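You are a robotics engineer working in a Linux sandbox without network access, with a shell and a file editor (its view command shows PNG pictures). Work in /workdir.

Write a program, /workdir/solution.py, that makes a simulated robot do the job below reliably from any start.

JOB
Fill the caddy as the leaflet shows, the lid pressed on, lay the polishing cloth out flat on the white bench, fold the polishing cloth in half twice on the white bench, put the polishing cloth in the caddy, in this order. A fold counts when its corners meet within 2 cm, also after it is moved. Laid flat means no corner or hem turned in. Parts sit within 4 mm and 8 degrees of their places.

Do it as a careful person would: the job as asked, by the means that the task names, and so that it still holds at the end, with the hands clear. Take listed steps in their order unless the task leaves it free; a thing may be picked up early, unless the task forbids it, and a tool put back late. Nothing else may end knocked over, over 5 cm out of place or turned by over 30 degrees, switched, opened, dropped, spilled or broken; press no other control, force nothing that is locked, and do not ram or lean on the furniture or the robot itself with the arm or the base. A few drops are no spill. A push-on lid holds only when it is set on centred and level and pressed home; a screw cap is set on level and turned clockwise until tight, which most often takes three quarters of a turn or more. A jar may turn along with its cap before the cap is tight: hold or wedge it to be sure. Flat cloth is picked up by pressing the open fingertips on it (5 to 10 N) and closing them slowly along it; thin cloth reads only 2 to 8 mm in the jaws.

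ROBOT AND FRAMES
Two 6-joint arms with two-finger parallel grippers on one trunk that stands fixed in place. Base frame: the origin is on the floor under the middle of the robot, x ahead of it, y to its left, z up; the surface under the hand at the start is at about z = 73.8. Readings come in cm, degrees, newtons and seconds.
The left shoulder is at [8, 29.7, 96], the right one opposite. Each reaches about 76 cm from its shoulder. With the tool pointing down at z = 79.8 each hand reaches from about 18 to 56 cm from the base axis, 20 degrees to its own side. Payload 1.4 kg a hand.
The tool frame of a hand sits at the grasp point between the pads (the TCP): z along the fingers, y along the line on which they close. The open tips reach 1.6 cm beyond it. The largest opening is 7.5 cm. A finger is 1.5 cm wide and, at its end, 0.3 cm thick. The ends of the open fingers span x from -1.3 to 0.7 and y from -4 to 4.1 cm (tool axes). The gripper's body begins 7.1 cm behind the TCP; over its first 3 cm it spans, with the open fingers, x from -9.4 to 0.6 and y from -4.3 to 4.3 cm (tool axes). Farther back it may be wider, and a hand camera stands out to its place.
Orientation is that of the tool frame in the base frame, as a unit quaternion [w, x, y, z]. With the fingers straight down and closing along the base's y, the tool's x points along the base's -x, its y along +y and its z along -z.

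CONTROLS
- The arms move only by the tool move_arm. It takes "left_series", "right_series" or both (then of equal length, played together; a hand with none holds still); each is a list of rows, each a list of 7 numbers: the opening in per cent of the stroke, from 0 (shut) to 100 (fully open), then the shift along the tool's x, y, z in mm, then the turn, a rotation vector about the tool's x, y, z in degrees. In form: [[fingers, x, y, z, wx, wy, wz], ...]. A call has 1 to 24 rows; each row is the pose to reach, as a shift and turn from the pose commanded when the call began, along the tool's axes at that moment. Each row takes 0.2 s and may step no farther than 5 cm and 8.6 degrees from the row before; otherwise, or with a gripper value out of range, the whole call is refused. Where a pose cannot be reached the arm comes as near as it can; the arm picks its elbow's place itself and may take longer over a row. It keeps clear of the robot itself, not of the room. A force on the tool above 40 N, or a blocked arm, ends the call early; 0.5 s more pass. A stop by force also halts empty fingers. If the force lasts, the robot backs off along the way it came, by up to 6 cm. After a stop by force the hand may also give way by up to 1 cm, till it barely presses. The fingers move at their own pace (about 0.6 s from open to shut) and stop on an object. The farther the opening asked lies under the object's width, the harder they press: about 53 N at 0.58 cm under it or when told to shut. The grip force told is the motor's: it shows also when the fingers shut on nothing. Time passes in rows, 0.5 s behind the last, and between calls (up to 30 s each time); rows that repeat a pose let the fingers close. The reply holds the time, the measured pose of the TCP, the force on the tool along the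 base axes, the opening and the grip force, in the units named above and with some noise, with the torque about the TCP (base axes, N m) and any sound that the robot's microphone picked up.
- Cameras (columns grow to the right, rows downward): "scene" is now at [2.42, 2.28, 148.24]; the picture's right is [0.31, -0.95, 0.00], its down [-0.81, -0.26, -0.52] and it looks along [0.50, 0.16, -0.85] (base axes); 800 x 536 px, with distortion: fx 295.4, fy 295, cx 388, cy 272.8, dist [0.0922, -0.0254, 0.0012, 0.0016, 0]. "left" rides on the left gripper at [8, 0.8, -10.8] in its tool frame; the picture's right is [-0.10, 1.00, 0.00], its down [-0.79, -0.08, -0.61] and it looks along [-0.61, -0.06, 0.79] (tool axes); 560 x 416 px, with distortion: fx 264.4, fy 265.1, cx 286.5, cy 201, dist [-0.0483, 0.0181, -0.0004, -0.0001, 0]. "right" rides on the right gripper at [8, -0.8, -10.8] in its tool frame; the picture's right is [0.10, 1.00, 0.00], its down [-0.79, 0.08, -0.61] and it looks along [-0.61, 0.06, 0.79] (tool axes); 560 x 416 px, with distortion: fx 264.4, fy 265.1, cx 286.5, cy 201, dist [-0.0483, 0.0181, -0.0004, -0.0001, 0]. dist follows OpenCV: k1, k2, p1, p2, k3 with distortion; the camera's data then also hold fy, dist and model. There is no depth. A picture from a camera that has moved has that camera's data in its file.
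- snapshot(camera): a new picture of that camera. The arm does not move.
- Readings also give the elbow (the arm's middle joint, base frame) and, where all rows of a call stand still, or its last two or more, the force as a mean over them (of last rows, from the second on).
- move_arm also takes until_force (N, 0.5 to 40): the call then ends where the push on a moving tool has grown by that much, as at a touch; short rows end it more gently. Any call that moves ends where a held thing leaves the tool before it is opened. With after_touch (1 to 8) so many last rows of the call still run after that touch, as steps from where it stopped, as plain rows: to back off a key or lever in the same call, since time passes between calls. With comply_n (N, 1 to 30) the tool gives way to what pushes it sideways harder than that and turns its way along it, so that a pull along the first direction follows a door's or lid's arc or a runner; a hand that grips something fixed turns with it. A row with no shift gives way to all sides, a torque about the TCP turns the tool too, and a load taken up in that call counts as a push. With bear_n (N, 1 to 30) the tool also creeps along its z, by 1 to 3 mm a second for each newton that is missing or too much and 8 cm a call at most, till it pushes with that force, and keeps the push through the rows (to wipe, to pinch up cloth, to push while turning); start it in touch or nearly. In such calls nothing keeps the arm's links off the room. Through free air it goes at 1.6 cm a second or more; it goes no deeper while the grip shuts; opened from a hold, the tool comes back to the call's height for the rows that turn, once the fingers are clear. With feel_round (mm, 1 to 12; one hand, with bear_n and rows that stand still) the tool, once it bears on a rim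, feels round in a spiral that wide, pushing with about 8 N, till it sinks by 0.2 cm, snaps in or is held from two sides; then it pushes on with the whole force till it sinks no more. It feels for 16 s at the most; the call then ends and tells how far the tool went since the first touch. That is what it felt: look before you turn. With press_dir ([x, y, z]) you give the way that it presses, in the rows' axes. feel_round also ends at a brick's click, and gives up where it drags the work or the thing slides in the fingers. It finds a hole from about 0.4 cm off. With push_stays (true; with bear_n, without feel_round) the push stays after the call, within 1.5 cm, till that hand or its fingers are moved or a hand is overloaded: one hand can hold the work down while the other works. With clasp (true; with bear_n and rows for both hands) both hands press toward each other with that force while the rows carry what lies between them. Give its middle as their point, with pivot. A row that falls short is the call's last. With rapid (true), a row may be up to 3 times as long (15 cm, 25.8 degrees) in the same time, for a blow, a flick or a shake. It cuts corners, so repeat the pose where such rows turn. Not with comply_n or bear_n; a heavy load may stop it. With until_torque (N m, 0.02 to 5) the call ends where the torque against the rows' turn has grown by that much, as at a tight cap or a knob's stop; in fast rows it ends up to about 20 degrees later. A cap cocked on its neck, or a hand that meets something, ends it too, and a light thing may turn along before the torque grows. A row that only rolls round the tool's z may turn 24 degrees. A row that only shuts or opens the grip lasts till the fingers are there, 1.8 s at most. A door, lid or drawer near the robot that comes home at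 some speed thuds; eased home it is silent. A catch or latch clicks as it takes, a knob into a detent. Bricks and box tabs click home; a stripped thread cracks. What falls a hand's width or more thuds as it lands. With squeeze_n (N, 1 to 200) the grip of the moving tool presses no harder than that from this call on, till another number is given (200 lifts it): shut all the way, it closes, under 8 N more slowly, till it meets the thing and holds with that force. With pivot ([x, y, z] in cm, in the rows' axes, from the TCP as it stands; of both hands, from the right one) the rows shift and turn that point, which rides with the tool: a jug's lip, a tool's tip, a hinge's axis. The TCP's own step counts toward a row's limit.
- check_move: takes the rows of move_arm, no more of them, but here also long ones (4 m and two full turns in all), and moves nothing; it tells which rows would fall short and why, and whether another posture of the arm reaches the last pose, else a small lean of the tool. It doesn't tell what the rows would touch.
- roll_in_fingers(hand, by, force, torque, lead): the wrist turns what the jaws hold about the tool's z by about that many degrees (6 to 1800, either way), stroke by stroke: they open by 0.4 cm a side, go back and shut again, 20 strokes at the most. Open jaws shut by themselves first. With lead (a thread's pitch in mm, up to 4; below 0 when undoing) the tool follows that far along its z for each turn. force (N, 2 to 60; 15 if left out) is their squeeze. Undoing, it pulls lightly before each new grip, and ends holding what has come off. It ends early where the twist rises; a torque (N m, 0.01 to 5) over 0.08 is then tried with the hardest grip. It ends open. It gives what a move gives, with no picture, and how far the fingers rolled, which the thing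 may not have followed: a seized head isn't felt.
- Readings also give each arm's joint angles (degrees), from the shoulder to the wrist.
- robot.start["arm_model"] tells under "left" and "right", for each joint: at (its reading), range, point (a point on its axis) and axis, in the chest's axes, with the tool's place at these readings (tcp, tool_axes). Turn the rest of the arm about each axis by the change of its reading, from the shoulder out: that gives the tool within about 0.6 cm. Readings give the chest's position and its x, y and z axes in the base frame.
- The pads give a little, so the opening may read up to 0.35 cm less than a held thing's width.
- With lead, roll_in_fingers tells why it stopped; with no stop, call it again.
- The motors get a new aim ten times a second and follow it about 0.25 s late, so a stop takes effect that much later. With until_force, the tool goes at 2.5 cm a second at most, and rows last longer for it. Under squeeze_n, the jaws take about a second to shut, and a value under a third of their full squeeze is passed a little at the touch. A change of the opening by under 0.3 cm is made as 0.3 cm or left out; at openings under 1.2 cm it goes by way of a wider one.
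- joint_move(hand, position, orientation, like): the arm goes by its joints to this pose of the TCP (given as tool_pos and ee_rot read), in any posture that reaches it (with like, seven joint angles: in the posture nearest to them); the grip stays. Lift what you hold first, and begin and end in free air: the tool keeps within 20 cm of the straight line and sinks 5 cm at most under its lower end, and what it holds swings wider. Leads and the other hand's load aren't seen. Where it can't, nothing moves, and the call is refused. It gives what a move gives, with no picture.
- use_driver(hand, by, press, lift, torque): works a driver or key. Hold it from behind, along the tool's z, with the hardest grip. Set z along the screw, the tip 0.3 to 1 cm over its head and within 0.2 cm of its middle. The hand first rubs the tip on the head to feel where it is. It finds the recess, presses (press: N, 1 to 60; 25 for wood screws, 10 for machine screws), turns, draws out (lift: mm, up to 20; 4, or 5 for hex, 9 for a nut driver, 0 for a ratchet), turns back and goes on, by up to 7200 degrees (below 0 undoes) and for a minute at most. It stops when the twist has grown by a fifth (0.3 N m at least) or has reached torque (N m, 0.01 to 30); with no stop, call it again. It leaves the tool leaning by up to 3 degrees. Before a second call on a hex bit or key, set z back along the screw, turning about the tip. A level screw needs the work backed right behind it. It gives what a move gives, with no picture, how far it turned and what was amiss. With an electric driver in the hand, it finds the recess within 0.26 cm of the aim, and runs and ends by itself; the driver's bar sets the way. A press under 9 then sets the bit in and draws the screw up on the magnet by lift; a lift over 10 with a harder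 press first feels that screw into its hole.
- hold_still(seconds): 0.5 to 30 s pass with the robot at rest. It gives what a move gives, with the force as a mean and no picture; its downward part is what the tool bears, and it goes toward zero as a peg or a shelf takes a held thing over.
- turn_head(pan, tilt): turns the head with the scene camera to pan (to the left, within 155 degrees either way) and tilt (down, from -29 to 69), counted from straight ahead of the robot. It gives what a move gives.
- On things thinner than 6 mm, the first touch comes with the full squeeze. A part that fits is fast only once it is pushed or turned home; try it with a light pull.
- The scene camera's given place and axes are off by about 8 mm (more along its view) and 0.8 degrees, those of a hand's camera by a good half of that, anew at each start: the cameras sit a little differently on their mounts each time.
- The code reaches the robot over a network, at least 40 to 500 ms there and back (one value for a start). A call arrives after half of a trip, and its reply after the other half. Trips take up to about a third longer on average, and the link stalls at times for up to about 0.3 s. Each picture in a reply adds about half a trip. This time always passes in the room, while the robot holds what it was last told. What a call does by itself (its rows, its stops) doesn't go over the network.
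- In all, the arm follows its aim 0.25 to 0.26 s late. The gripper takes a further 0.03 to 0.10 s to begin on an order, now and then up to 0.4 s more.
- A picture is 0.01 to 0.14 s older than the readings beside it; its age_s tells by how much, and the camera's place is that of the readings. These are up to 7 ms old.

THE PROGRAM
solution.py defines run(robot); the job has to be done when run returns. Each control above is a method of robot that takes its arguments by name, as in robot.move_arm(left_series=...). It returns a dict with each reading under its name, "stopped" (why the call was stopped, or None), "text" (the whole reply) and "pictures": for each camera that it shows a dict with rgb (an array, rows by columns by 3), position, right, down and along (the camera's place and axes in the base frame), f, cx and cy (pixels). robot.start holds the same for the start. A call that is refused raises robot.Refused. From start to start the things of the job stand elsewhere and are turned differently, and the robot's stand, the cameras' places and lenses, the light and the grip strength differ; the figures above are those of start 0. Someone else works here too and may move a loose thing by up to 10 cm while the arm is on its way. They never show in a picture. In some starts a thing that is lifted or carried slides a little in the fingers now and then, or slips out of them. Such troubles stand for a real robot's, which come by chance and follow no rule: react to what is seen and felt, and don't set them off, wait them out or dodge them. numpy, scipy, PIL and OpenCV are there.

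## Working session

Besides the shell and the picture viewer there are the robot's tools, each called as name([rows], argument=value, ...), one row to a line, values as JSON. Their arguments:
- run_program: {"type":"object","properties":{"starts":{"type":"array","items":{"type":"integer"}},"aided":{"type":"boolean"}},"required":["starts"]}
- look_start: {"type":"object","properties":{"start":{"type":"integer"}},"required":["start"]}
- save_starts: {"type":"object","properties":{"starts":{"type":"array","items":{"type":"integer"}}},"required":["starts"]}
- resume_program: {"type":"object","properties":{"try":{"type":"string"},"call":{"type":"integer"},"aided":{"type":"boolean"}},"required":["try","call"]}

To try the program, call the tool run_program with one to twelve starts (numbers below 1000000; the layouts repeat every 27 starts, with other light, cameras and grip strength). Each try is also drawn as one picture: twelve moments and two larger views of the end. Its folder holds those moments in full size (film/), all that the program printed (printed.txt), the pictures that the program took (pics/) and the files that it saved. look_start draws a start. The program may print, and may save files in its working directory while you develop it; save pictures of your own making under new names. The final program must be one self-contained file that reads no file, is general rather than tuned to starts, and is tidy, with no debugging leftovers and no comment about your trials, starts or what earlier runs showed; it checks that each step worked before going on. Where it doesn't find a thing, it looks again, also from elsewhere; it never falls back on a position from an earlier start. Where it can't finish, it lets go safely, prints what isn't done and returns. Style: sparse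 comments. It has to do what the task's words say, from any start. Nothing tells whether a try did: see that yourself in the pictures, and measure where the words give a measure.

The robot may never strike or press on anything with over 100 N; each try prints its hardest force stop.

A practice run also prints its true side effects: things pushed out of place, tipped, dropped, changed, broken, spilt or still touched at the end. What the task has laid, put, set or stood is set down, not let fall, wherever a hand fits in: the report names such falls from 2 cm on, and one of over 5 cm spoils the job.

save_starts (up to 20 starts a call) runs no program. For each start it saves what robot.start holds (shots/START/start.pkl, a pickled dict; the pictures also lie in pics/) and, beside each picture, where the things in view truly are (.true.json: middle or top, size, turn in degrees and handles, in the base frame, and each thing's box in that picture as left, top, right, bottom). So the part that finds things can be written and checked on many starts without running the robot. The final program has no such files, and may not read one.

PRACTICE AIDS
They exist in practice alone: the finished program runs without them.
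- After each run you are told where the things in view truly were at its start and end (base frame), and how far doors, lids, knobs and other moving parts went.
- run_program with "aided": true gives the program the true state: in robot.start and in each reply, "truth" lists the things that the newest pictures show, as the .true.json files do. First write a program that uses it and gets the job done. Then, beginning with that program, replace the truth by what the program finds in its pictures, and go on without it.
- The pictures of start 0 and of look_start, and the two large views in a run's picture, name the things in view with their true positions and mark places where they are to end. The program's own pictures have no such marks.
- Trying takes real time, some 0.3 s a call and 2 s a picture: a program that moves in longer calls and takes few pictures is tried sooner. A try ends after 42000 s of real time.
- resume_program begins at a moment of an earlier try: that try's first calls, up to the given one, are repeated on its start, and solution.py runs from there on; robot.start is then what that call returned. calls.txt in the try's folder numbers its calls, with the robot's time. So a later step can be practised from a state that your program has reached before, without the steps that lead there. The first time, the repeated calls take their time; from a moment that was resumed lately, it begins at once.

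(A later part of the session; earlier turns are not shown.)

```bash
cd /workdir && cat dev/cloth.py
```

```text
# ---------------------------------------------------------------- laying out and folding

HANG = {1: 46.0, 2: 37.0}
HemGrip = namedtuple("HemGrip", "aside bite opening bank force short low")
SINGLE = HemGrip(aside=1.0, bite=2.3, opening=3.8, bank=3, force=5, short=1.2, low=0.9)
DOUBLE = HemGrip(aside=4.0, bite=2.8, opening=4.0, bank=10, force=8, short=1.6, low=1.3)
FOURFOLD = HemGrip(aside=6.0, bite=3.6, opening=5.0, bank=12, force=8, short=1.5, low=1.3)
ARC = ((17, 10, 0), (11, 9.5, 0.3), (5, 6, 0.7), (1.5, 2.2, 1), (0, 0, 1))
OVER_RIM = ((24, 20, 0), (22, 15, 0), (12, 10.5, 0.3), (5, 5.5, 0.7), (1.5, 2.2, 1), (0, 0, 1))


class Folder(Pincher):
    def __init__(self, robot):
        super().__init__(robot)
        self.stance, self.released = {}, []

    # Seeing

    def see_cloth(self):
        """The cloth's outline on the bench, from the head."""
        zone = self.bench @ pose(p=[-12, 0, 0.1])
        self.park(watch=plane_grid(zone @ pose(p=[0, 16, 0]), (22, 30), 4).reshape(-1, 3))
        pan, tilt = self.state["head pan, tilt"]
        for turn in (0, 15, -15):
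            if turn:
                self.read(self.robot.turn_head(pan=pan + turn, tilt=tilt))
            view = self.look()
            for name in ("caddy", "stand"):
                if name not in self.world.on or self.observe(view, name, 0.6) < 0.35:
                    self.track(view, name)
            bare = ~view.hull(apply(inv(view.T) @ self.world.place("caddy"), SHAPES["caddy"].corners), 2)
            outline = Outline(view, zone, (27, 49), bare)
            if outline.area > 30:
                self.heap = heap_points(view, self.bench, bare)
                return outline
        raise Trouble("the cloth wasn't found")

    def close_look(self, hand, point):
        view = self.look(hand)
        for name in ("caddy", "stand"):
            if name in self.world.on and self.in_sight(view, name) > 0.7:
                self.observe(view, name, 0.65)
        outline = Outline(view, pose(self.bench[:3, :3], self.grounded(point) + UP * 0.15), (20, 20), ~self.cover(view, "bench"))
        dbg("close", self, view, outline)
        return outline

    def grounded(self, point):
        return np.r_[point[:2], self.world.level]

    def crowding(self, points):
        """How badly cloth at these points would lie."""
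        inside = apply(inv(self.bench), points)[:, 0].min() + BENCH_HALF[0]
        return (max(0, 4.5 - self.distance(points + UP, ["cloth"]).min()) / 1.5) ** 2 + max(0, 2.5 - inside) ** 2

    def find_site(self):
        """Where to lay the cloth so that each hand reaches two corners; x is the way from the robot."""
        def cost(T):
            total = self.crowding(apply(T, square)) + (heading(T[:3, 0]) / 70) ** 2
            for hand in HANDS:
                corners = apply(T, np.array([[-1, SIDE[hand], 0], [1, SIDE[hand], 0]]) * 13.5)
                far = norm((corners - arm_root(hand)) * LEVEL)
                wall = BENCH_HALF[1] - apply(inv(self.bench), corners)[:, 1]
                total += (np.maximum([(far - 50) / 9, (far - 66) / 1.5, (28 - far) / 4, (16 - wall) / 5], 0) ** 2).sum()
            return total

        square = plane_grid(pose(), [CLOTH_SIDE / 2] * 2, CLOTH_SIDE / 10).reshape(-1, 3)
        spots = plane_grid(pose(p=[-13, 19, 0]), (6, 12), 1.5).reshape(-1, 3)
        return min((self.bench @ pose(rot_z(turn), spot) for spot in spots for turn in range(-30, 111, 10)), key=cost)

    # Laying out

    def take(self, hand, stance, find, inward, opening, force, height=5.5, lead=1.5):
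        """Pinches the cloth where a close look shows it to be. Gives the stance used."""
        self.hover(hand, stance, opening, height)
        for attempt in range(3):
            found = find(self.close_look(hand, stance[:3]))
            if found is None:
                raise Slip("the cloth wasn't where it had been seen")
            found = moved(found, inward * 0.35 * attempt)
            if self.pinch(hand, found, force + 2 * attempt, inward * lead):
                return found
            self.jaws(hand, opening)
            self.carry({hand: [moved(found, UP * height)]})
            self.sync(hand)
        raise Slip("the cloth wasn't gripped")

    def take_tip(self, hand, stance, tip):
        def find(outline):
            point = outline.tip(tip.point, tip.inward)
            if point is not None:
                return moved(stance, (point - tip.point) * LEVEL)
            return stance if outline.share(stance[:3] + BALL)[1] > 0.3 else None

        self.take(hand, stance, find, tip.inward, 4.0, 5)

    def tip_stances(self, tips):
        """For pinching tips of the cloth. Two hands close across the line between them."""
        between, stances = np.mean([tip.point for tip in tips.values()], 0), {}
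        for hand, tip in tips.items():
            along = unit(between - tip.point) if len(tips) == 2 else tip.inward
            bite = tip.inward * 0.3 + along * 0.7 if tip.square > 0.3 and len(tips) == 2 else tip.inward * 1.5
            stances[hand] = stance_at(self.grounded(tip.point + bite), heading(along))
        return stances

    def lift_ways(self, starts, middle):
        """Ways from these stances up to over the site, and down again there."""
        between = np.mean([start[:3] for start in starts.values()], 0)
        turn = wrap(heading(self.site[:3, 1]) - heading(starts["left"][:3] - between)) if len(starts) == 2 else 0.0
        stages = ((between, 0, 0), (0.5 * (between + middle), 20, 0.3),
                  (self.site[:3, 3], HANG[len(starts)], 1), (self.site[:3, 3], 1, 1))
        return {hand: [stance_at(self.grounded(at) + UP * height + rot_z(share * turn) @ (start[:3] - between), start[3] + share * turn)
                       for at, height, share in stages] for hand, start in starts.items()}

    def best_hold(self, outline, luck):
        """The tips to lift the cloth by: best of all two free corners with a straight hem between them."""
        tips = [tip for tip in outline.vertices() if apply(inv(self.bench), tip.point + tip.inward * 1.9)[0] > 0.5 - BENCH_HALF[0]]
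        worth = {}
        for tip in tips:
            before = [square for point, square in self.released if norm((point - tip.point) * LEVEL) < 7]
            tip.square = max([tip.square] + [0.6 * square for square in before])
            worth[tip] = tip.square - 0.3 * bool(before) + luck()
        holds = [(worth[tip] - 0.7, {hand: tip}) for tip in tips for hand in HANDS]
        for a, b in itertools.permutations(tips, 2):
            span = norm(a.point - b.point) / CLOTH_SIDE
            if span > 0.4:
                hem = min(span, 1) * (0.5 + max(a.square, b.square)) / (1 + (outline.bulge(a, b) / 1.5) ** 2)
                holds.append((worth[a] + worth[b] + (hem if span < 1.07 else -1.0), {"left": a, "right": b}))
        best = (-np.inf, None, None)
        for value, hold in sorted(holds, key=lambda entry: -entry[0]):
            if value > best[0]:
                cost, ways = self.choose(self.lift_ways(self.tip_stances(hold), outline.points.mean(0)), 80, flip=0.5)
                dbg("hold", self, value, cost, hold)
                if value - 0.25 * cost > best[0]:
                    best = (value - 0.25 * cost, hold, ways)
        if best[1] is None:
            raise Trouble("no hand reaches the cloth")
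        return best[1:]

    def span(self):
        return norm(self.stance["left"][:3] - self.stance["right"][:3])

    def stretch(self):
        """Moves the hands apart till the cloth holds them back."""
        def spans():
            return self.span(), norm(self.tips("left") - self.tips("right"))

        def widen(by):
            self.carry({hand: [moved(self.stance[hand], self.site[:3, 1] * SIDE[hand] * by / 2)] for hand in HANDS})

        asked, got = spans()
        while asked - got < 1.7 and got < 41 and all(map(self.has_cloth, HANDS)):
            widen(1.6)
            asked, got = spans()
        dbg("stretch", self, asked, got)
        widen(got + 0.7 - asked)

    def plan_trail(self, turns, runs, half, leeway, ending):
        """The best way to lower the hanging cloth while drawing it along, so that it trails out flat.

        Gives the ways, which go on as the ending says, and the corner that will lie behind each hand."""
        hands = [hand for hand in HANDS if self.has_cloth(hand)]
        across, trials = self.site[:3, 1], []
        drop = HANG[len(hands)] - 9
        for turn, aside, run, drag in itertools.product(turns, (0, 3, -3, 6, -6), runs, (10, 6, 2)):
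            way = rot_z(turn) @ self.site[:3, 0]
            middle = self.site[:3, 3] + way * run + across * aside
            strip = plane_grid(pose(rot_z(heading(way)), middle), half, 1)
            cost = self.crowding(strip.reshape(-1, 3)) + max(0, 2 - self.distance(strip[0] - way * drag + UP, ["cloth"]).min())
            cost += (aside / 4) ** 2 + (3 * run / np.ptp(runs)) ** 2 - 2 * abs(way @ across) - drag / 2
            trials.append((cost, way, middle - way * half[0], drag))
        best = (np.inf,)
        for cost, way, hem, drag in sorted(trials, key=lambda trial: trial[0]):
            if cost + 3 < best[0]:
                ways, corners = {}, {}
                for hand in hands:
                    out = across * SIDE[hand] * (len(hands) - 1)
                    corners[hand] = Corner(hem + out * half[1], -out, way)
                    azimuth, tilt = self.stance[hand][3:5]
                    azimuth += wrap(heading(way) + 90 - azimuth, 180)
                    ways[hand] = [stance_at(corners[hand].at(1, x - drag, drop + z), azimuth, tilt) for x, z in ((0, 4), (9, -0.5))]
                    ways[hand] += ending(corners[hand], azimuth)
                strain, ways = self.choose(ways, leeway, pinching=False)
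                best = min(best, (cost + strain, ways, corners), key=lambda plan: plan[0])
        if np.isinf(best[0]):
            raise Slip("there is no way to lay the cloth")
        dbg("lay", self, *best[:2])
        return best[1:]

    def settle(self, ways):
        """Goes to the start of the ways and lets the hanging cloth swing out."""
        self.carry({hand: way[:1] for hand, way in ways.items()}, 1.2, free=True)
        self.read(self.robot.hold_still(seconds=2.5))

    def lay(self, hands, turns):
        def ending(corner, azimuth):
            return [stance_at(corner.at(1, length - back, z), azimuth) for back, z in ((6, 4.5), (2.5, 1.5), (0, 0.8), (-5, 0.6))]

        length = HANG[len(hands)] - 9
        width = self.span() + 2 if len(hands) == 2 else 12.0
        ways, _ = self.plan_trail(turns, (0, -3, -6), (length / 2 + 1, width / 2), 80, ending)
        self.settle(ways)
        self.carry({hand: way[1:-1] for hand, way in ways.items()})
        self.let_go({hand: way[-1] for hand, way in ways.items()})

    def spread(self, outline, luck):
        """Lifts the cloth by one or two tips and lays it down again, more open than before."""
        hold, ways = self.best_hold(outline, luck)
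        self.released = [(tip.point, 0.0) for tip in hold.values()]
        for hand in sorted(hold, key=lambda hand: -hold[hand].square):
            self.take_tip(hand, ways[hand][0], hold[hand])
        self.carry({hand: way[1:3] for hand, way in ways.items()})
        if len(hold) == 2:
            self.stretch()
        hands = [hand for hand in hold if self.has_cloth(hand)]
        if not hands:
            raise Slip("the cloth has slipped")
        self.park([hand for hand in hold if hand not in hands])
        turns = range(0, 360, 30)
        if len(hands) == 2:
            a, b = hold["left"].point, hold["right"].point
            turns = [180 * ((outline.points.mean(0) - a) @ left_of(a - b) < 0)]
        self.lay(hands, turns)
        self.released = [(self.stance[hand][:3], hold[hand].square) for hand in hands]

    # Folding

    def by_corner(self, outline, stance, corner):
        """The stance, gone along with a corner to where the outline shows that."""
        found = outline.corner(corner)
        dbg("corner", self, outline, corner, found)
        if found is None:
            return None
        offset = stance[:3] - corner.point
        return moved(stance, (found.at(offset @ corner.along, offset @ corner.inward) - stance[:3]) * LEVEL)

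    def hem_stance(self, corner, grip):
        """For pinching across a hem; banked, so that the outer finger gets under it."""
        point = self.grounded(corner.at(grip.aside, grip.bite - grip.opening / 2))
        return stance_at(point, heading(corner.along), bank=grip.bank * left_of(corner.along) @ corner.inward)

    def take_hem(self, hand, stance, corner, grip):
        return self.take(hand, stance, lambda seen: self.by_corner(seen, stance, corner), corner.inward, grip.opening, grip.force)

    def take_layers(self, hand, way, corner, grip):
        """Lifts a hem of the folded cloth and sees that no layer stays behind."""
        start = self.take_hem(hand, way[0], corner, grip)
        self.carry({hand: way[1:2]}, 1.5, free=True)
        dbg("down", self, {hand: corner})
        stayed = self.close_look(hand, corner.point).share(np.array([corner.at(a, b) for a in (1.5, 3, 4.5) for b in (0, 1, 2)]))
        dbg("stayed", self, stayed)
        if stayed[1] > 0.6:
            self.carry({hand: [moved(start, UP + corner.inward)]}, 1.5)
            self.let_go({hand: moved(start, UP - corner.inward * 3)})
            raise Slip("a layer of the cloth stayed behind")

    def onto(self, corner, grip, azimuth, course):
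        """The way on which a held hem comes down onto a corner, with the fingers pointing ever more toward the cloth."""
        bank = BANK * np.sign(left_of(toward(azimuth)) @ corner.inward)
        return [stance_at(corner.at(grip.aside, grip.short + back, grip.low + z), azimuth, bank=bank * share) for back, z, share in course]

    def slip_off(self, ways):
        """Ends the ways exactly, and draws the fingers off the hem."""
        self.carry({hand: way[-1:] for hand, way in ways.items()}, free=True)
        dbg("down", self, None)
        self.let_go({hand: moved(way[-1], -self.tool(hand)[:3, 2] * 3.5) for hand, way in ways.items()}, 1.4)
        dbg("down", self, None)

    def close_fold(self, ways, mates):
        """Lays the held hem on the corners that it is to meet, as the hands see them."""
        self.carry({hand: way[1:-2] for hand, way in ways.items()}, 1.5, free=True)
        for hand, way in ways.items():
            end = self.by_corner(self.close_look(hand, mates[hand].point), way[-1], mates[hand])
            if end is not None:
                way += end - way[-1]
        if len(ways) == 2:
            between = ways["left"][-1, :3] - ways["right"][-1, :3]
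            for hand in HANDS:
                ways[hand][:, :3] += SIDE[hand] * (unit(between) * self.span() - between) / 2
        self.carry({hand: way[-2:] for hand, way in ways.items()}, 1.0, free=True)
        dbg("mates", self, mates)
        self.slip_off(ways)

    def first_fold(self, outline):
        """Lifts the cloth by a hem, trails half of it out and comes back. Gives the side on which the hems meet."""
        def ending(corner, azimuth):
            return self.onto(corner, SINGLE, azimuth, ((21, 11, 0),) + ARC)

        best = (np.inf,)
        for ends in outline.hems():
            corners = dict(zip(HANDS, sorted(ends, key=lambda end: -end.point @ self.site[:3, 1])))
            starts = {hand: self.hem_stance(corners[hand], SINGLE) for hand in HANDS}
            cost, ways = self.choose(self.lift_ways(starts, outline.points.mean(0)), 24, flip=0.5)
            best = min(best, (cost, ways, corners), key=lambda plan: plan[0])
        if np.isinf(best[0]):
            raise OutOfReach("the cloth lies badly for folding")
        _, ways, corners = best
        dbg("lay", self, *best[:2])
        for hand in HANDS:
            self.take_hem(hand, ways[hand][0], corners[hand], SINGLE)
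        self.carry({hand: way[1:3] for hand, way in ways.items()})
        self.stretch()
        if not all(map(self.has_cloth, HANDS)):
            raise Slip("the cloth has slipped")
        ways, mates = self.plan_trail((0, 180), range(-9, 12, 3), (8, self.span() / 2 + 0.6), 24, ending)
        self.settle(ways)
        self.close_fold(ways, mates)
        return -mates["left"].inward

    def second_fold(self, outline, side):
        """Turns one end of the doubled cloth over onto the other. Gives the side on which they meet."""
        ends, best = [end.turned() for end in outline.hem(side)], (np.inf,)
        for hand, (corner, mate) in itertools.product(HANDS, (ends, ends[::-1])):
            start = self.hem_stance(corner, DOUBLE)
            way = [start, moved(start, corner.inward * 8 + UP * 8)] + self.onto(mate, DOUBLE, start[3], ARC)
            cost, ways = self.choose({hand: way}, 16, flip=0.5)
            cost += (max(0, norm((mate.point - arm_root("right")) * LEVEL) - 50) / 8) ** 2
            best = min(best, (cost, ways, hand, corner, mate), key=lambda plan: plan[0])
        if np.isinf(best[0]):
            raise OutOfReach("the cloth lies badly for folding")
        dbg("lay", self, *best[:2])
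        _, ways, hand, corner, mate = best
        self.take_layers(hand, ways[hand], corner, DOUBLE)
        self.close_fold(ways, {hand: mate})
        return corner.inward

    def stow(self, outline, sides):
        """Carries the folded cloth by its loose hems and trails it over the rim into the tray."""
        def path(corner, sense):
            caddy, start = self.world.place("caddy"), self.hem_stance(corner, FOURFOLD)
            turn = wrap(heading(caddy[:3, 0] * sense) - heading(corner.inward))
            along, inward = np.array([corner.along, corner.inward]) @ rot_z(turn).T
            place = Corner(apply(caddy, TRAY_MIDDLE) - (along + inward) * CLOTH_SIDE / 4, along, inward)
            lift = [moved(start, corner.inward * ahead + UP * z) for ahead, z in ((0, 0), (6, 7), (8, 22))]
            return lift + self.onto(place, FOURFOLD, start[3] + turn, OVER_RIM)

        best = (np.inf,)
        for hand, (side, other), sense in itertools.product(HANDS, (sides, sides[::-1]), (1, -1)):
            corner = max(outline.hem(side), key=lambda end: end.point @ other)
            cost, ways = self.choose({hand: path(corner, sense)}, 16, flip=0.5)
            best = min(best, (cost, ways, hand, corner, sense), key=lambda plan: plan[0])
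        if np.isinf(best[0]):
            raise OutOfReach("the folded cloth can't be brought to the caddy")
        dbg("lay", self, *best[:2])
        _, ways, hand, corner, sense = best
        way = ways[hand]
        self.take_layers(hand, way, corner, FOURFOLD)
        self.carry({hand: way[2:4]}, 1.5, free=True)
        view = self.look(hand)
        if not self.see_seat(view, None) and not self.track(view, "caddy"):
            self.track(self.look(), "caddy")
        dbg("down", self, {hand: corner})
        way[:, :3] = np.array(path(corner, sense))[:, :3]
        self.carry({hand: way[3:]}, 1.2, free=True)
        self.slip_off(ways)

    def fold(self, outline, sides):
        return sides + [self.second_fold(outline, sides[0]) if sides else self.first_fold(outline)]

    def put_down(self):
        """After a mishap: lowers what the hands hold of the cloth onto the bench."""
        hands = [hand for hand in HANDS if self.has_cloth(hand)]
        if hands:
            self.carry({hand: [np.r_[self.grounded(self.stance[hand]) + UP * 1.5, self.stance[hand][3:]]] for hand in hands})
            self.let_go({hand: self.stance[hand] for hand in hands})

    def pack_cloth(self):
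        """Takes the cloth on, step by step, from whatever state it is seen in."""
        sides, lays, astray, dice = [], 0, False, np.random.default_rng(0)
        for _ in range(40):
            outline = self.see_cloth()
            dbg("cloth", self, outline, sides)
            while sides and outline.flaw(sides) > 1:
                sides.pop()
            self.site = self.find_site()
            try:
                if astray or (not sides and outline.flaw(sides) > 1 + 0.03 * lays):
                    sides, lays, astray = [], lays + 1, False
                    self.spread(outline, lambda: dice.normal(0, 0.03 * min(lays, 10)))
                elif len(sides) < 2:
                    sides = self.fold(outline, sides)
                else:
                    return self.stow(outline, sides)
            except Slip as slip:
                dbg("slip", self, slip)
                astray = isinstance(slip, OutOfReach)
                self.put_down()
        raise Trouble("the cloth isn't folded")


class OutOfReach(Slip):
    pass
```

```bash
cd /workdir && cat dev/kin.py dev/body.py
```

```text
import itertools
from collections import namedtuple

import numpy as np
import cv2
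from scipy import interpolate, ndimage, optimize, spatial
from scipy.spatial.transform import Rotation

HANDS = ("left", "right")
SIDE = {"left": 1.0, "right": -1.0}
OTHER = {"left": "right", "right": "left"}
UP = np.array([0.0, 0.0, 1.0])


# ---------------------------------------------------------------- geometry

def unit(v):
    v = np.asarray(v, float)
    return v / np.maximum(np.linalg.norm(v, axis=-1, keepdims=True), 1e-9)


def norm(v):
    return np.linalg.norm(v, axis=-1)


def rot_x(a):
    c, s = np.cos(np.radians(a)), np.sin(np.radians(a))
    return np.array([[1, 0, 0], [0, c, -s], [0, s, c]])


def rot_y(a):
    c, s = np.cos(np.radians(a)), np.sin(np.radians(a))
    return np.array([[c, 0, s], [0, 1, 0], [-s, 0, c]])


def rot_z(a):
    c, s = np.cos(np.radians(a)), np.sin(np.radians(a))
    return np.array([[c, -s, 0], [s, c, 0], [0, 0, 1]])


def rot_vec(v):
    return cv2.Rodrigues(np.radians(np.asarray(v, float)))[0]


def turn_of(R):
    return np.degrees(Rotation.from_matrix(R).as_rotvec())


def pose(R=None, p=(0, 0, 0)):
    T = np.eye(4)
    if R is not None:
        T[:3, :3] = R
    T[:3, 3] = p
    return T


def inv(T):
    return pose(T[:3, :3].T, -T[:3, :3].T @ T[:3, 3])


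def apply(T, pts):
    return np.asarray(pts, float) @ T[:3, :3].T + T[:3, 3]


def shifted(T, d):
    return pose(T[:3, :3], T[:3, 3] + d)


def twist(v):
    return pose(rot_vec(v[3:]), v[:3])


def untwist(T):
    return np.r_[T[:3, 3], turn_of(T[:3, :3])]


def blend(A, B, t):
    return A @ twist(t * untwist(inv(A) @ B))


def wrap(a, period=360.0):
    return (a + period / 2) % period - period / 2


def heading(v):
    return np.degrees(np.arctan2(v[1], v[0]))


def toward(a):
    return np.array([np.cos(np.radians(a)), np.sin(np.radians(a)), 0.0])


def tool_axes(azimuth, tilt):
    """Jaws level, fingers leaning from straight down toward the azimuth."""
    return rot_z(azimuth) @ rot_y(-tilt) @ np.diag([-1.0, 1.0, -1.0])


# ---------------------------------------------------------------- arm model

SHOULDER_OUT, UPPER_ARM, WRIST_LINK = 2.0, 26.4, 7.4
FOREARM = np.array([24.5, 0.0, 6.0])
WRIST_TO_TCP = np.array([4.4, 0.0, 16.63])
TOOL_AT_ZERO = np.array([[0.0, 0, 1], [0, 1, 0], [-1, 0, 0]])
JOINT_MIN = np.array([-145.0, -52, 16, -87, -86, -116])
JOINT_MAX = np.array([145.0, 116, 172, 87, 86, 116])


def arm_root(hand):
    return np.array([6.0, 30.0 * SIDE[hand], 96.0])


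def chain(hand, q):
    """Tool pose and the points shoulder, elbow, forearm's end, wrist."""
    R = rot_z(q[0])
    shoulder = arm_root(hand) + R[:, 0] * SHOULDER_OUT
    R = R @ rot_y(q[1])
    elbow = shoulder + R[:, 2] * UPPER_ARM
    R = R @ rot_y(q[2] - 90)
    fore = elbow + R @ FOREARM
    R = R @ rot_y(q[3])
    wrist = fore + R[:, 0] * WRIST_LINK
    R = R @ rot_z(q[4]) @ rot_x(q[5]) @ TOOL_AT_ZERO
    return pose(R, wrist + R @ WRIST_TO_TCP), np.array([shoulder, elbow, fore, wrist])


def fk(hand, q):
    return chain(hand, q)[0]


def ik(hand, T, strict=True):
    R = T[:3, :3]
    w = T[:3, 3] - R @ WRIST_TO_TCP - arm_root(hand)
    q1 = heading(w)
    M = rot_z(-q1) @ R @ TOOL_AT_ZERO.T
    q5 = np.degrees(np.arcsin(np.clip(M[1, 0], -1, 1)))
    pitch = np.degrees(np.arctan2(-M[2, 0], M[0, 0]))
    q6 = np.degrees(np.arctan2(-M[1, 2], M[1, 1]))
    out = np.hypot(w[0], w[1]) - SHOULDER_OUT - WRIST_LINK * np.cos(np.radians(pitch))
    up = w[2] + WRIST_LINK * np.sin(np.radians(pitch))
    a, b = UPPER_ARM, norm(FOREARM)
    c = (out * out + up * up - a * a - b * b) / (2 * a * b)
    if strict and abs(c) > 1:
        return None
    bend = np.arccos(np.clip(c, -1, 1))
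    q2 = np.degrees(np.arctan2(out, up) - np.arctan2(b * np.sin(bend), a + b * np.cos(bend)))
    q3 = np.degrees(bend + np.arctan2(FOREARM[2], FOREARM[0]))
    q = np.array([q1, q2, q3, wrap(pitch + 90 - q2 - q3), q5, q6])
    if strict and ((q < JOINT_MIN) | (q > JOINT_MAX)).any():
        return None
    return q


def jacobian(hand, q):
    """Shift (cm) and turn (degrees) of the tool in base axes for each degree of a joint."""
    T, (shoulder, elbow, fore, wrist) = chain(hand, q)
    plane = rot_z(q[0])
    axes = np.array([UP, plane[:, 1], plane[:, 1], plane[:, 1],
                     (plane @ rot_y(q[1] + q[2] + q[3] - 90))[:, 2], T[:3, 2]])
    at = np.array([arm_root(hand), shoulder, elbow, fore, wrist, wrist])
    return np.vstack([np.radians(np.cross(axes, T[:3, 3] - at)).T, axes.T])


# ---------------------------------------------------------------- the robot's body

STROKE = 7.5
FINGER_OUTLINE = np.array([[0.77, 1.96, -4.86], [0.7, 0.67, -1.58], [0.64, 0.13, 1.55], [0.0, 0, 1.37],
                           [-0.65, 0, 1.26], [-2.12, 0, -0.54], [-4.02, 0, -3.57]])
FINGER_BODY = np.array([[x, y, z] for z, far, thick in (
    (1.4, -0.65, 0.3), (0.6, -1.25, 0.4), (-0.3, -2.0, 0.5), (-1.3, -2.6, 0.7), (-2.4, -3.3, 1.05),
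    (-3.6, -4.05, 1.5), (-5.2, -5.1, 2.15), (-7.1, -6.2, 2.3))
    for x in np.linspace(0.72, far, 3 if z > -2 else 5) for y in (0, thick)])
FINGER_SLIDE = np.vstack([rectangle([-4.3, 0.3, z], [5.1, 2.2]) for z in (-6.8, -9.5)])
PALM = np.array([[x, y, z] for x in np.linspace(-9.4, 0.7, 6) for y in np.linspace(-4.3, 4.3, 5)
                 for z in (-6.9, -10.2) if z > -8 or abs(y) > 4])
SHELF = Box([23.5, 81, 4])
SHELF_AT = np.array([3.5, 0, 85.6])
BALL = unit([[a, b, c] for a in (-1, 0, 1) for b in (-1, 0, 1) for c in (-1, 0, 1) if a or b or c])


def both_fingers(points, gap):
    return [(points + [0, gap / 2, 0]) * [1, s, 1] for s in (1, -1)]


def gripper_parts(gap):
    return both_fingers(FINGER_BODY, gap) + both_fingers(FINGER_SLIDE, gap) + [PALM]


def tip_drop(R, gap=0.0):
    """How far the lowest point of the fingers lies below the TCP."""
    return -(np.vstack(both_fingers(FINGER_OUTLINE[2:], gap)) @ R[2, :3]).min()


def limbs(hand, q):
    """Upper arm, elbow, forearm, wrist, motor, camera stalk and camera as (end, end, radius)."""
    T, (shoulder, elbow, fore, wrist) = chain(hand, q)
    bend = elbow + rot_z(q[0]) @ rot_y(q[1] + q[2] - 90) @ [5, 0, 5.5]
    motor, foot, lens = apply(T, [[-4.4, 0, -11], [-2, 0, -12.5], [8.6, 0.8 * SIDE[hand], -11.6]])
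    return [(shoulder, elbow, 4.2), (elbow, bend, 5.4), (bend, fore, 4.6), (fore, wrist, 4.8),
            (wrist, motor, 3.4), (foot, lens, 0.8), (lens, lens, 1.6)]


def limb_balls(hand, q):
    a, b, radius = (np.array(v) for v in zip(*limbs(hand, q)))
    t = np.linspace(0, 1, 5)[:, None]
    return (a[:, None] + t * (b - a)[:, None]).reshape(-1, 3), np.repeat(radius, len(t))


class Trouble(Exception):
    pass


class Arms:
    """Drives the soft joints. Friction makes each trail its order by a slack, which is learnt on the way."""

    STIFFNESS = np.array([1.3, 1.25, 1.3, 0.37, 0.25, 0.25])

    def __init__(self, robot):
        self.robot = robot
        self.q, self.heard = {}, []
        self.read(robot.start)
        self.order = dict(self.q)
        self.synced = dict.fromkeys(HANDS, False)
        self.way = {hand: np.zeros(6) for hand in HANDS}
        self.lag = {hand: np.c_[np.zeros(6), [0.26, 0.88, 0.56, 0.5, 0.48, 0.38]] for hand in HANDS}
        self.doubt = {hand: np.tile(np.diag([0.1, 0.02]), (6, 1, 1)) for hand in HANDS}
        self.grip = {hand: self.gap(hand) if self.state[hand + "_finger_force"] < 5 else 0.0 for hand in HANDS}

    def read(self, reply):
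        if "left_tool_pos" in reply:
            self.state = reply
            for hand in HANDS:
                R = Rotation.from_quat(np.roll(reply[hand + "_ee_rot"], -1)).as_matrix()
                self.q[hand] = ik(hand, pose(R, reply[hand + "_tool_pos"]), False)
        if reply.get("heard"):
            self.heard.append(str(reply["heard"]))
        return reply

    def gap(self, hand):
        return self.state[hand + "_finger_gap"]

    def sync(self, hand):
        """Makes the commanded pose a known one; for a hand in free air."""
        if not self.synced[hand]:
            q = self.q[hand]
            T = fk(hand, q)
            try:
                reply = self.robot.joint_move(hand=hand, position=T[:3, 3].tolist(),
                                              orientation=np.roll(Rotation.from_matrix(T[:3, :3]).as_quat(), 1).tolist())
            except self.robot.Refused:
                return
            self.read(reply)
            self.order[hand], self.way[hand], self.synced[hand] = q, np.zeros(6), not reply["stopped"]
            self.lag[hand][:, 0] = 0

    def play(self, orders, **options):
        """Plays each hand's (joint orders, opening) rows together. Gives why they ended early, if so."""
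        rows = {hand: [(self.order[hand], self.grip[hand])] for hand in orders}
        for k in range(max(map(len, orders.values()))):
            goal = {hand: series[min(k, len(series) - 1)] for hand, series in orders.items()}
            steps = [untwist(inv(fk(hand, rows[hand][-1][0])) @ fk(hand, goal[hand][0])) for hand in orders]
            count = int(max(max(norm(d[:3]) / 4.5, norm(d[3:]) / 8.0) for d in steps)) + 1
            for hand, (q, grip) in goal.items():
                rows[hand] += [(between, grip) for between in np.linspace(rows[hand][-1][0], q, count + 1)[1:]]
        scale = np.repeat([10, 1], 3)
        for first in range(1, max(map(len, rows.values())), 24):
            series = {}
            for hand in orders:
                back = inv(fk(hand, self.order[hand]))
                part = rows[hand][first:first + 24]
                series[hand + "_series"] = [
                    np.r_[np.clip(100 * grip / STROKE, 0, 100), untwist(back @ fk(hand, q)) * scale].tolist()
                    for q, grip in part]
                self.order[hand], self.grip[hand] = part[-1]
            reply = self.read(self.robot.move_arm(**series, **options))
            why = reply["stopped"] or next((f"short: {v}" for k, v in reply.items() if "out of reach" in k), None)
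            if why:
                for hand in orders:
                    self.order[hand], self.way[hand], self.synced[hand] = self.q[hand], np.zeros(6), False
                return why
        return None

    def follow(self, paths, free=True, **options):
        """Makes the joints themselves follow the rows; learns from where they end up if the hand is free."""
        orders, moved, start = {}, {}, dict(self.q)
        for hand, path in paths.items():
            at, (sag, slack) = self.q[hand], self.lag[hand].T
            orders[hand], moved[hand] = [], np.zeros(6, bool)
            for q, grip in path:
                going = np.abs(q - at) > 0.04
                self.way[hand] = np.where(going, np.sign(q - at), self.way[hand])
                at = np.where(going, q, at)
                moved[hand] |= going
                orders[hand].append((at + sag + self.way[hand] * slack * np.where(moved[hand], 1, 0.7), grip))
        why = self.play(orders, **options)
        for hand, path in paths.items() if free and not why else []:
            miss, P = path[-1][0] - self.q[hand], self.doubt[hand]
            drift = 0.012 + min(0.003 * norm(self.q[hand] - start[hand]), 0.08) if self.synced[hand] else 1.0
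            P += np.array([0.3, 1, 1, 1, 0.4, 0.4])[:, None, None] * np.diag([drift, 0.0003])
            H = np.c_[np.ones(6), self.way[hand]] * moved[hand][:, None]
            spread = (P @ H[..., None])[..., 0]
            gain = spread / ((spread * H).sum(1, keepdims=True) + 0.04)
            self.lag[hand] += gain * miss[:, None]
            P -= gain[..., None] * spread[:, None]
        dbg("follow", self, paths, why)
        return why

    def pushing(self, hand, q, force):
        """The orders with which the tool, held at q, pushes with this force."""
        torque = np.degrees(jacobian(hand, q)[:3].T) @ force / 100
        sag, slack = self.lag[hand].T
        return q + sag + torque / self.STIFFNESS + slack * np.clip(torque / self.STIFFNESS, -1, 1) * 0.6
```

```bash
cd /workdir && cat dev/outline.py dev/cdbg.py dev/debug.py dev/c1.py dev/build.py dev/mkstate.py dev/lg dev/sh.py dev/zo.py
```

```text
# ---------------------------------------------------------------- the cloth's outline

CLOTH_SIDE = 29.7
LEVEL = np.array([1.0, 1.0, 0.0])


def left_of(v):
    return np.cross(UP, v)


class Vertex:
    """A tip of the outline; square tells how much it looks like a free corner of the cloth."""

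    def __init__(self, index, point, inward, square):
        self.index, self.point, self.inward, self.square = index, point, inward, square


class Corner:
    """A square corner, with the ways along one of its hems and inward from that hem."""

    def __init__(self, point, along, inward):
        self.point, self.along, self.inward = point, along, inward

    def at(self, along, inward, up=0.0):
        return self.point + self.along * along + self.inward * inward + UP * up

    def turned(self):
        return Corner(self.point, self.inward, self.along)


class Outline:
    """The cloth's rim in one picture, laid onto a level plane; it runs anticlockwise."""

    CELL, STEP = 0.125, 0.25

    def __init__(self, view, plane, half, bare):
        self.plane, self.half = plane, np.array(half, float)
        grid = plane_grid(plane, half, self.CELL)
        px = view.project(grid)
        self.known = view.shows(px) & (apply(inv(view.T), grid)[..., 2] > 1) & (sample(np.float32(bare), px) > 0.5)
        r, g, b = cv2.split(view.smooth / view.white.astype(np.float32))
        rich = (np.minimum(r, g) - b) / (0.5 * (r + g) + 0.04)
        rough = cloth_mask(view, bare & view.clear)
        full = np.median(rich[rough]) if rough.any() else 1.0
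        near = cv2.dilate(np.uint8(rough), np.ones((5, 5), np.uint8))
        self.mask = ndimage.binary_fill_holes((sample(rich * near, px) > 0.42 * full) & self.known)
        self.area = self.mask.sum() * self.CELL ** 2
        self.inside = cv2.distanceTransform(np.uint8(np.pad(self.known, 1)), cv2.DIST_L2, 3)[1:-1, 1:-1] * self.CELL
        rims = cv2.findContours(np.uint8(self.mask), cv2.RETR_EXTERNAL, cv2.CHAIN_APPROX_NONE)[0]
        self.rims = [self.trace(rim) for rim in sorted(rims, key=cv2.contourArea, reverse=True) if len(rim) > 50]
        self.points, self.seen = self.rims[0] if self.rims else (np.zeros((0, 3)), np.zeros(0, bool))

    def trace(self, rim):
        cells = rim[::-1 if cv2.contourArea(rim, True) > 0 else 1, 0, ::-1].astype(float)
        cells = ndimage.gaussian_filter1d(cells, 1.2, axis=0, mode="wrap")
        run = np.r_[0, np.cumsum(norm(np.diff(cells, axis=0)))] * self.CELL
        cells = np.column_stack([np.interp(np.arange(0, run[-1], self.STEP), run, c) for c in cells.T])
        return self.place(cells), sample(self.inside, cells[:, ::-1]) > 0.4

    def place(self, cells):
        return apply(self.plane, np.c_[cells * self.CELL - self.half, np.zeros(len(cells))])

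    def share(self, points):
        """How many of these points show, and how many of those show cloth, as shares."""
        px = ((apply(inv(self.plane), points)[:, :2] + self.half) / self.CELL)[:, ::-1]
        known = sample(self.inside, px) > 0.2
        return known.mean(), (sample(np.float32(self.mask), px) * known).sum() / max(known.sum(), 1)

    def stretch(self, index, first, last):
        return self.points[(index + np.arange(round(first / self.STEP), round(last / self.STEP) + 1)) % len(self.points)]

    def vertices(self):
        P, found = self.points, []
        legs = [unit(np.roll(P, -k * 10, 0) - P) for k in (1, -1)]
        bend = np.degrees(np.arctan2(np.cross(legs[0], legs[1])[:, 2], (legs[0] * legs[1]).sum(1))) % 360
        for i in np.flatnonzero((bend == ndimage.minimum_filter1d(bend, 17, mode="wrap")) & (bend < 145) & self.seen):
            ahead, behind = self.stretch(i, 0.75, 6), self.stretch(i, -6, -0.75)[::-1]
            ways = [unit(leg[-1] - leg[0]) for leg in (ahead, behind)]
            crooked = max(np.abs((leg - leg[0]) @ left_of(way)).max() for leg, way in zip((ahead, behind), ways))
            angle = np.degrees(np.arccos(ways[0] @ ways[1]))
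            flaws = ((angle - 90) / 16) ** 2 + ((bend[i] - 94) / 18) ** 2 + (crooked / 0.4) ** 2
            found.append(Vertex(i, P[i], unit(legs[0][i] + legs[1][i]), 1 / (1 + flaws)))
        return found

    def bulge(self, a, b):
        """How far the rim strays from the straight line between two vertices."""
        count = len(self.points)
        between = self.points[(a.index + np.linspace(0, wrap(b.index - a.index, count), 40).astype(int)) % count]
        return np.abs((between - a.point) @ left_of(unit(b.point - a.point))).max()

    def quad(self):
        """The corners, anticlockwise, of the four straight sides that fit the rim best."""
        P, normals, offsets = self.points, [], []
        way = unit(np.roll(P, -8, 0) - np.roll(P, 8, 0))
        yaw = np.degrees(np.angle(np.exp(4j * np.arctan2(way[:, 1], way[:, 0])).sum())) / 4
        for along in map(toward, yaw + np.arange(0, 360, 90)):
            x, y = (P[way @ along >= min(0.8, np.sort(way @ along)[-3])] @ axis for axis in (along, left_of(along)))
            slope, offset = 0.0, np.median(y)
            for scale in (1.0, 0.5, 0.3):
                slope, offset = np.polyfit(x, y, 1, w=1 / np.hypot(scale, y - slope * x - offset))
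            normals.append((left_of(along) - slope * along)[:2])
            offsets.append(offset)
        return np.array([np.r_[np.linalg.pinv([normals[k - 1], normals[k]]) @ [offsets[k - 1], offsets[k]], P[0, 2]] for k in range(4)])

    def hems(self):
        """Each side's two corners, anticlockwise."""
        quad = self.quad()
        return [(Corner(a, unit(b - a), left_of(unit(b - a))), Corner(b, unit(a - b), left_of(unit(b - a))))
                for a, b in zip(quad, np.roll(quad, -1, 0))]

    def hem(self, side):
        return min(self.hems(), key=lambda ends: ends[0].inward @ side)

    def flaw(self, sides):
        """Over 1 if this isn't the flat cloth, halved once toward each of the sides."""
        hems = self.hems()
        wrong = [norm(a.point - b.point) - CLOTH_SIDE / (1 + any(abs(a.along @ side) > 0.7 for side in sides)) for a, b in hems]
        lack = spatial.distance.cdist([a.point for a, _ in hems], self.points).min(1).max()
        stray = np.abs(np.min([(self.points - a.point) @ a.inward for a, _ in hems], 0)).max()
        dbg("flaw", self, wrong, lack, stray)
        return max(np.abs(wrong).max() / 1.3, lack / 1.4, stray / 1.3)

    def tip(self, point, inward, within=3.5):
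        """The outermost seen point of the rim near this one, or None."""
        best = None
        for P, seen in self.rims:
            depth = (P - point) @ inward
            peak = depth == ndimage.minimum_filter1d(depth, 17, mode="wrap")
            for p in P[peak & ndimage.minimum_filter1d(seen, 3, mode="wrap") & (norm((P - point) * LEVEL) < within)]:
                best = p if best is None or norm(p - point) < norm(best - point) else best
        return best

    def corner(self, near):
        """Finds a square corner again by its two edges, or gives None."""
        if not self.rims:
            return None
        P = np.vstack([P[seen] for P, seen in self.rims])
        N = np.vstack([left_of(unit(np.roll(P, -3, 0) - np.roll(P, 3, 0)))[seen] for P, seen in self.rims])
        point, legs = near.point, np.array([near.along, near.inward])
        for band in (6.0, 3.5, 2.0, 1.0, 0.6, 0.5):
            local = (P - point) @ legs.T
            rows, misses = [np.diag([0.05, 0.05, 6.0])], [np.zeros(3)]
            for k in (0, 1):
                on = (np.abs(local[:, 1 - k]) < band) & (N @ legs[1 - k] > 0.9)
                on &= (local[:, k] > 1 - band) & (local[:, k] < 9)
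                if on.sum() < 5:
                    return None
                weight = 1 / np.hypot(1, local[on, k] / 4) / np.hypot(1, 3 * local[on, 1 - k] / band)
                turn = local[on, k] * (left_of(legs[k]) @ legs[1 - k])
                rows.append(np.c_[np.tile(legs[1 - k, :2], (on.sum(), 1)), turn] * weight[:, None])
                misses.append(local[on, 1 - k] * weight)
            dx, dy, turn = np.linalg.lstsq(np.vstack(rows), np.concatenate(misses), rcond=None)[0]
            point, legs = point + [dx, dy, 0], legs @ rot_z(np.degrees(turn)).T
        return Corner(point, *legs)


def _DL(rig, p):
    a = apply(inv(rig.bench), p); return np.round(np.stack([a[..., 0] + BENCH_HALF[0], BENCH_HALF[1] - a[..., 1], a[..., 2]], -1), 1)
def _corners(rig):
    c = _D.truth.get('polishing cloth')
    if not c or 'own_corners' not in c: return None
    return np.array(c['own_corners']) + apply(rig.world.place('caddy'), UP * 1.5) - _D.truth['caddy']['centre']
def _meet(P):
    if P is None: return ''
    D = spatial.distance.cdist(P, P)
    return 'MEET %s all %.1f' % (np.round(min([D[0, 1], D[2, 3]], [D[0, 3], D[1, 2]], key=max), 1), D.max())
def dbg_flaw(o, *m): o.measures = m
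def dbg_cloth(rig, o, sides):
    v = _D.view; S = 6
    d, l = np.meshgrid(np.arange(47, -3, -1 / S), np.arange(-1, 64, 1 / S), indexing='ij')
    im = sample(v.rgb, v.project(apply(rig.bench, np.stack([d - BENCH_HALF[0], BENCH_HALF[1] - l, 0 * d], -1))))
    def px(p): a = _DL(rig, v.at_height(v.project(p), rig.world.level)); return np.array([int((a[1] + 1) * S), int((47 - a[0]) * S)])
    for t in o.vertices(): cv2.putText(im, '%.0f' % (100 * t.square), tuple(px(t.point - t.inward * 2) + [-8, 4]), 0, 0.45, (255, 0, 0), 1)
    P = _corners(rig); f = o.flaw(sides)
    for k, p in enumerate(P if P is not None else []):
        cv2.circle(im, tuple(px(p)), 2, (0, 0, 255), -1); cv2.putText(im, str(k), tuple(px(p) + [3, -3]), 0, 0.4, (0, 0, 255), 1)
    dbg('image', rig, 'top', im)
    say('CLOTH', len(sides), 'area %.2f' % (o.area / CLOTH_SIDE ** 2), 'flaw', float(f), *[np.round(m, 1) for m in o.measures if f < 3], *(('open', _D.truth['polishing cloth']['lies_open'], np.round(P[:, 2] - rig.world.level, 1) if f < 3 else '', _meet(P) if sides else '') if P is not None else ()))
    if f < 1.5 or not getattr(_D, 'once', 0): _D.once = 1; dbg('stage', rig, 's%d' % _D.calls); _D.notes.pop()
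    _D.notes.append('%s%.0f' % ('aFG'[len(sides)], 100 * o.area / CLOTH_SIDE ** 2))
    _D.n = getattr(_D, 'n', 0) + 1
    if _D.n > globals().get('MAXN', 99) or (globals().get('STRICT') and sides and f > 1): raise KeyError('enough')
def dbg_close(rig, v, o): o.view = v
def dbg_corner(rig, o, c, f):
    im = sample(o.view.rgb, o.view.project(plane_grid(o.plane, o.half, o.CELL)))
    def px(p): return tuple(np.round((apply(inv(o.plane), p)[:2] + o.half) / o.CELL).astype(int)[::-1].tolist())
    cv2.circle(im, px(c.point), 2, (255, 0, 0), -1)
    for leg in (f.along, f.inward) if f else []: cv2.line(im, px(f.point), px(f.point + 6 * leg), (0, 0, 255), 1)
    P = _corners(rig); b = ''; A = np.array([c.along, c.inward, UP])
    if P is not None and f:
        low = P[P[:, 2] < rig.world.level + 2.5]; b = (f.point - low[np.argmin(norm((low - f.point) * LEVEL))]) if len(low) else np.zeros(3)
        _D.bias = {**getattr(_D, 'bias', {}), o.view.hand: b * LEVEL * (norm(b * LEVEL) < 2)}; b = np.round(A @ b, 1)
    say('  corner', f and np.round(A @ (f.point - c.point), 1)[:2], 'seen-true', b)
    cv2.imwrite('k%03d.jpg' % _D.calls, im[::-1, ::-1, ::-1])
def dbg_hold(rig, value, cost, hold): say('  hold', float(value), float(cost), *['%s %s %.2f' % (h[0], _DL(rig, t.point)[:2], t.square) for h, t in hold.items()])
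def _ways(rig, ways): return ['%s %s>%s roll %.0f>%.0f tilt %d bank %d lean %s' % (h[0], *[_DL(rig, s[:3])[:2].round().astype(int) for s in w[[0, -1]]], *[s[3] - heading(s[:3] - arm_root(h)) for s in w[[0, -1]]], w[0, 4], w[-1, 5], rig.reach(h, w[-1])[1]) for h, w in (ways or {}).items()]
def dbg_lay(rig, cost, ways): say('  lay', float(cost), *_ways(rig, ways))
def dbg_peek(rig, hands): pass
def dbg_mates(rig, mates): _D.mates = mates
def dbg_down(rig, mates):
    _D.mates = mates = mates or _D.mates
    for h, m in mates.items() if globals().get('DOWN') else []:
        v = rig.look(h); cv2.imwrite('p%03d.jpg' % _D.calls, v.rgb[:, :, ::-1]); P = _corners(rig); t = rig.tips(h); A = np.array([m.along, m.inward, UP])
        if P is None: continue
        near = [k for k in range(4) if norm((P[k] - t) * LEVEL) < 11 and P[k, 2] > t[2] - 14]
        say('  DOWN', h[0], 'z %.1f' % (t[2] - rig.world.level), rig.gap(h), *['%d%s' % (k, np.round(A @ (P[k] + getattr(_D, 'bias', {}).get(h, 0) - rig.grounded(t)), 1)) for k in near], _meet(P) if len(near) > 1 else '')


import time as _time, pickle as _pickle, os as _os, traceback as _tb
np.set_printoptions(precision=2, suppress=True, linewidth=200)
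_N = {'tin':'beeswax tin','lid':'tin lid','brush':'round wax brush','flask':'small oil flask','cork':'cork block','stand':'brush stand','caddy':'caddy','cloth':'polishing cloth'}
class _D:
    log = None; calls = 0; truth = {}; clock = 0; replies = []; last = {}; notes = []
class Spy:
    def __init__(self, robot):
        self.r = robot; self.start = robot.start; self.Refused = robot.Refused; self.note(robot.start, 'start', {})
    def note(self, r, name, k):
        t = r.get('truth')
        for x in ((t['things'] if isinstance(t, dict) else t) if t else []):
            _D.truth[x['name'] + ('_top' if 'top' in x else '')] = x
        _D.clock = r.get('clock', _D.clock); _D.last = r
        slim = {a: b for a, b in r.items() if a not in ('pictures', 'text')}
        slim['pictures'] = {c: {a: b for a, b in p.items() if a != 'rgb'} for c, p in r.get('pictures', {}).items()}
        _D.replies.append((name, k, slim))
        odd = {a: b for a, b in slim.items() if b and not a.startswith(('left_', 'right_', 'chest', 'head', 'clock', 'truth', 'pictures', 'arm_model')) and 'joints allow' not in a and 'stops so far' not in a}
        if odd and _D.calls > getattr(_D, 'quiet', 0): _D.quiet = _D.calls + 6 * ('stopped' not in odd); say('  !', str(odd).replace(' hand out of reach, approached as far as the arm can', '')[:110])
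    def __getattr__(self, name):
        def f(**k):
            r = getattr(self.r, name)(**k); _D.calls += 1; self.note(r, name, k); return r
        return f
def say(*a):
    if _D.log is None: _D.log = open('log.txt', 'w')
    print('%d %.0fs' % (_D.calls, _D.clock), *[('%.2f' % x if isinstance(x, float) else x) for x in a], file=_D.log, flush=True)
def _err(rig, name):
    t = _D.truth.get(_N.get(name))
    if t is None or name not in rig.world.on: return ''
    return 'err %s' % (apply(rig.world.place(name), UP * SHAPES[name].height / 2) - t['centre'])
def dbg(kind, rig, *a):
    if kind == 'follow':
        paths, why = a
        say('    follow', *['%s n%d %s' % (h[0], len(p), rig.q[h] - p[-1][0]) for h, p in paths.items()], why or '')
    elif kind == 'look':
        a[0].n = _D.calls; _D.view = a[0]
        _D.replies[-1][2]['view'] = dict(T=a[0].T, white=getattr(a[0], 'white', None), q=dict(rig.q), bench=rig.bench if 'bench' in rig.world.slot else None, tools={h: rig.tool(h) for h in HANDS}, gaps={h: rig.gap(h) for h in HANDS}, clear=np.packbits(a[0].clear), things={n: rig.world.place(n) for n in rig.world.on})
    elif kind == 'observe':
        view, name, support = a
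        say('   obs', view.hand, name, float(support), _err(rig, name))
        if support < 0.62:
            im = view.rgb.copy(); im[~view.clear] //= 2
            for p in np.round(edge_pixels(view, SHAPES[name], inv(view.T) @ rig.world.place(name))[1]).astype(int): im[p[1]:p[1] + 2, p[0]:p[0] + 2] = (255, 0, 255)
            cv2.imwrite('o%03d_%s.jpg' % (view.n, name), im[:, :, ::-1])
    elif kind == 'track': say('  track', a[0].hand, a[1], float(a[2]), a[3] is not None and a[3][:3, 3], a[3] is not None and a[3][2, 2] < .9 and 'LYING')
    elif kind == 'route': say('   route', a[0], a[1], float(a[2]), a[3])
    elif kind == 'plan':
        b = a[1]; say('PLAN', a[0], float(b[0]), *((b[1], b[2].tilt, b[2].azimuth, b[3], b[4] is not None and b[4][:3, 3]) if len(b) > 2 else a[2:]))
    elif kind == 'at': say('  at', a[1], (rig.tool(a[0]) - a[2])[:3, 3], rig.state[a[0] + '_wrist_force'])
    elif kind == 'align': say('  align', *a)
    elif kind == 'say': say('  ', a[1], rig.tool(a[0])[:3, 3], rig.gap(a[0]), rig.state[a[0] + '_wrist_force'])
    elif kind == 'slip': say('SLIP', a[0]); _D.notes.append('%d:%s' % (_D.calls, a[0]))
    elif kind == 'stage':
        say('STAGE', *a); _D.notes.append('%s@%d' % (a[0], _D.calls))
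        _pickle.dump({k: v.__dict__ if k == 'world' else v for k, v in rig.__dict__.items() if k not in ('robot', 'state')}, open('state_%s.pkl' % a[0], 'wb'))
    elif kind == 'image': cv2.imwrite('c%03d_%s.jpg' % (_D.calls, a[0]), a[1][:, :, ::-1])
    elif 'dbg_' + kind in globals(): globals()['dbg_' + kind](rig, *a)
    else: say(kind, *a)
_run = run
def run(robot):
    t = _time.time()
    try:
        _run(Spy(robot))
    except Exception:
        say(_tb.format_exc()); print(_tb.format_exc().splitlines()[-1])
    print(' '.join(_D.notes)[-400:], 'real %.0fs' % (_time.time() - t))
    _pickle.dump(_D.replies, open('replies.pkl', 'wb'))


def run(robot):
    rig = restore(Folder, robot)
    rig.pack_cloth()
    rig.park(); rig.look(); say('END', _meet(_corners(rig)))
MAXN = 2; DOWN = 1
STRICT = 1
import sys,re,os
mods=['kin','view','shapes','body','world','find','rig','parts']+[m for m in ('outline','hands','cloth') if os.path.exists(f'/workdir/dev/{m}.py')]
final=sys.argv[1]=='final'
src=''.join(open(f'/workdir/dev/{m}.py').read() for m in mods+(['job'] if final else sys.argv[1:]+['cdbg','debug']))
if final: src=re.sub(r'(?m)^ *dbg\(.*\n','',src)
compile(src,'solution.py','exec')
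open('/workdir/solution.py','w').write(src);print(src.count('\n'),'lines')
import sys,pickle,base64,zlib,glob,numpy as np
# mkstate run:start:stage ...  -> dev/state.py
S=[]
for a in sys.argv[1:]:
    n,s,st=a.split(':');d=glob.glob(f'/workdir/runs/{int(n):03d}_start{s}*')[0]
    S.append(pickle.load(open(f'{d}/state_{st}.pkl','rb')))
open('/workdir/dev/state.py','w').write('''

import pickle, base64, zlib
_STATES = %r
def restore(cls, robot):
    rig = cls.__new__(cls); Arms.__init__(rig, robot); q = dict(rig.q)
    s = min(pickle.loads(zlib.decompress(base64.b64decode(_STATES))), key=lambda s: sum(norm(s['q'][h] - q[h]) for h in HANDS))
    w = World.__new__(World); w.__dict__.update(s.pop('world')); rig.__dict__.update(s); rig.world = w; rig.q = w.q = q
    rig.__dict__.setdefault('stance', {}); rig.__dict__.setdefault('released', [])
    if sum(norm(s['q'][h] - q[h]) for h in HANDS) > 0.3:
        for h in HANDS: rig.synced[h] = False; rig.grip[h] = rig.gap(h); rig.sync(h)
    return rig
''' % base64.b64encode(zlib.compress(pickle.dumps(S))))
#!/bin/bash
# lg run start from to [exclude]
d=$(ls -d /workdir/runs/$(printf %03d $1)_start$2* | head -1)
awk -v a=$3 -v b=$4 '$1+0>=a&&$1+0<=b' $d/log.txt | grep -v "${5:-zzzz}" | cut -c1-${6:-130} | tr -s ' '
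from lib import *
# sh.py cols scale run:start:call,call ...
ims=[]
for a in sys.argv[3:]:
    n,s,c=a.split(':');d=run_dir(n,s)
    for k in c.split(','):
        if '-' in k and k[0].isdigit():
            lo,hi=map(int,k.split('-'));ks=[x for x in looks(d) if lo<=x<=hi]
        elif k.isdigit(): ks=[int(k)]
        else:
            ims+=[label(cv2.imread(f)[:,:,::-1],os.path.basename(f)[:-4]) for f in sorted(glob.glob(f'{d}/{k}*.jpg'))];continue
        for x in ks:
            im=get_view(d,x).rgb
            if im.shape[1]==800: im=im[20:436,120:680]
            ims.append(label(im,f'{s}:{x}'))
montage(ims,int(sys.argv[1]),scale=float(sys.argv[2]))
from lib import *
# zo.py cols scale half run:start:calls  (zoom round the fingertips)
ims=[];H=int(sys.argv[3])
for a in sys.argv[4:]:
    n,s,c=a.split(':');d=run_dir(n,s)
    ks=[int(os.path.basename(f)[1:4]) for f in sorted(glob.glob(d+'/p[0-9]*.jpg'))] if c=='p' else map(int,c.split(','))
    for k in ks:
        im=get_view(d,k).rgb[max(0,165-H):165+H,292-H:292+H];ims.append(label(cv2.resize(im,None,fx=float(sys.argv[2]),fy=float(sys.argv[2]),interpolation=cv2.INTER_CUBIC),f'{s}:{k}'))
montage(ims,int(sys.argv[1]),scale=1)
```

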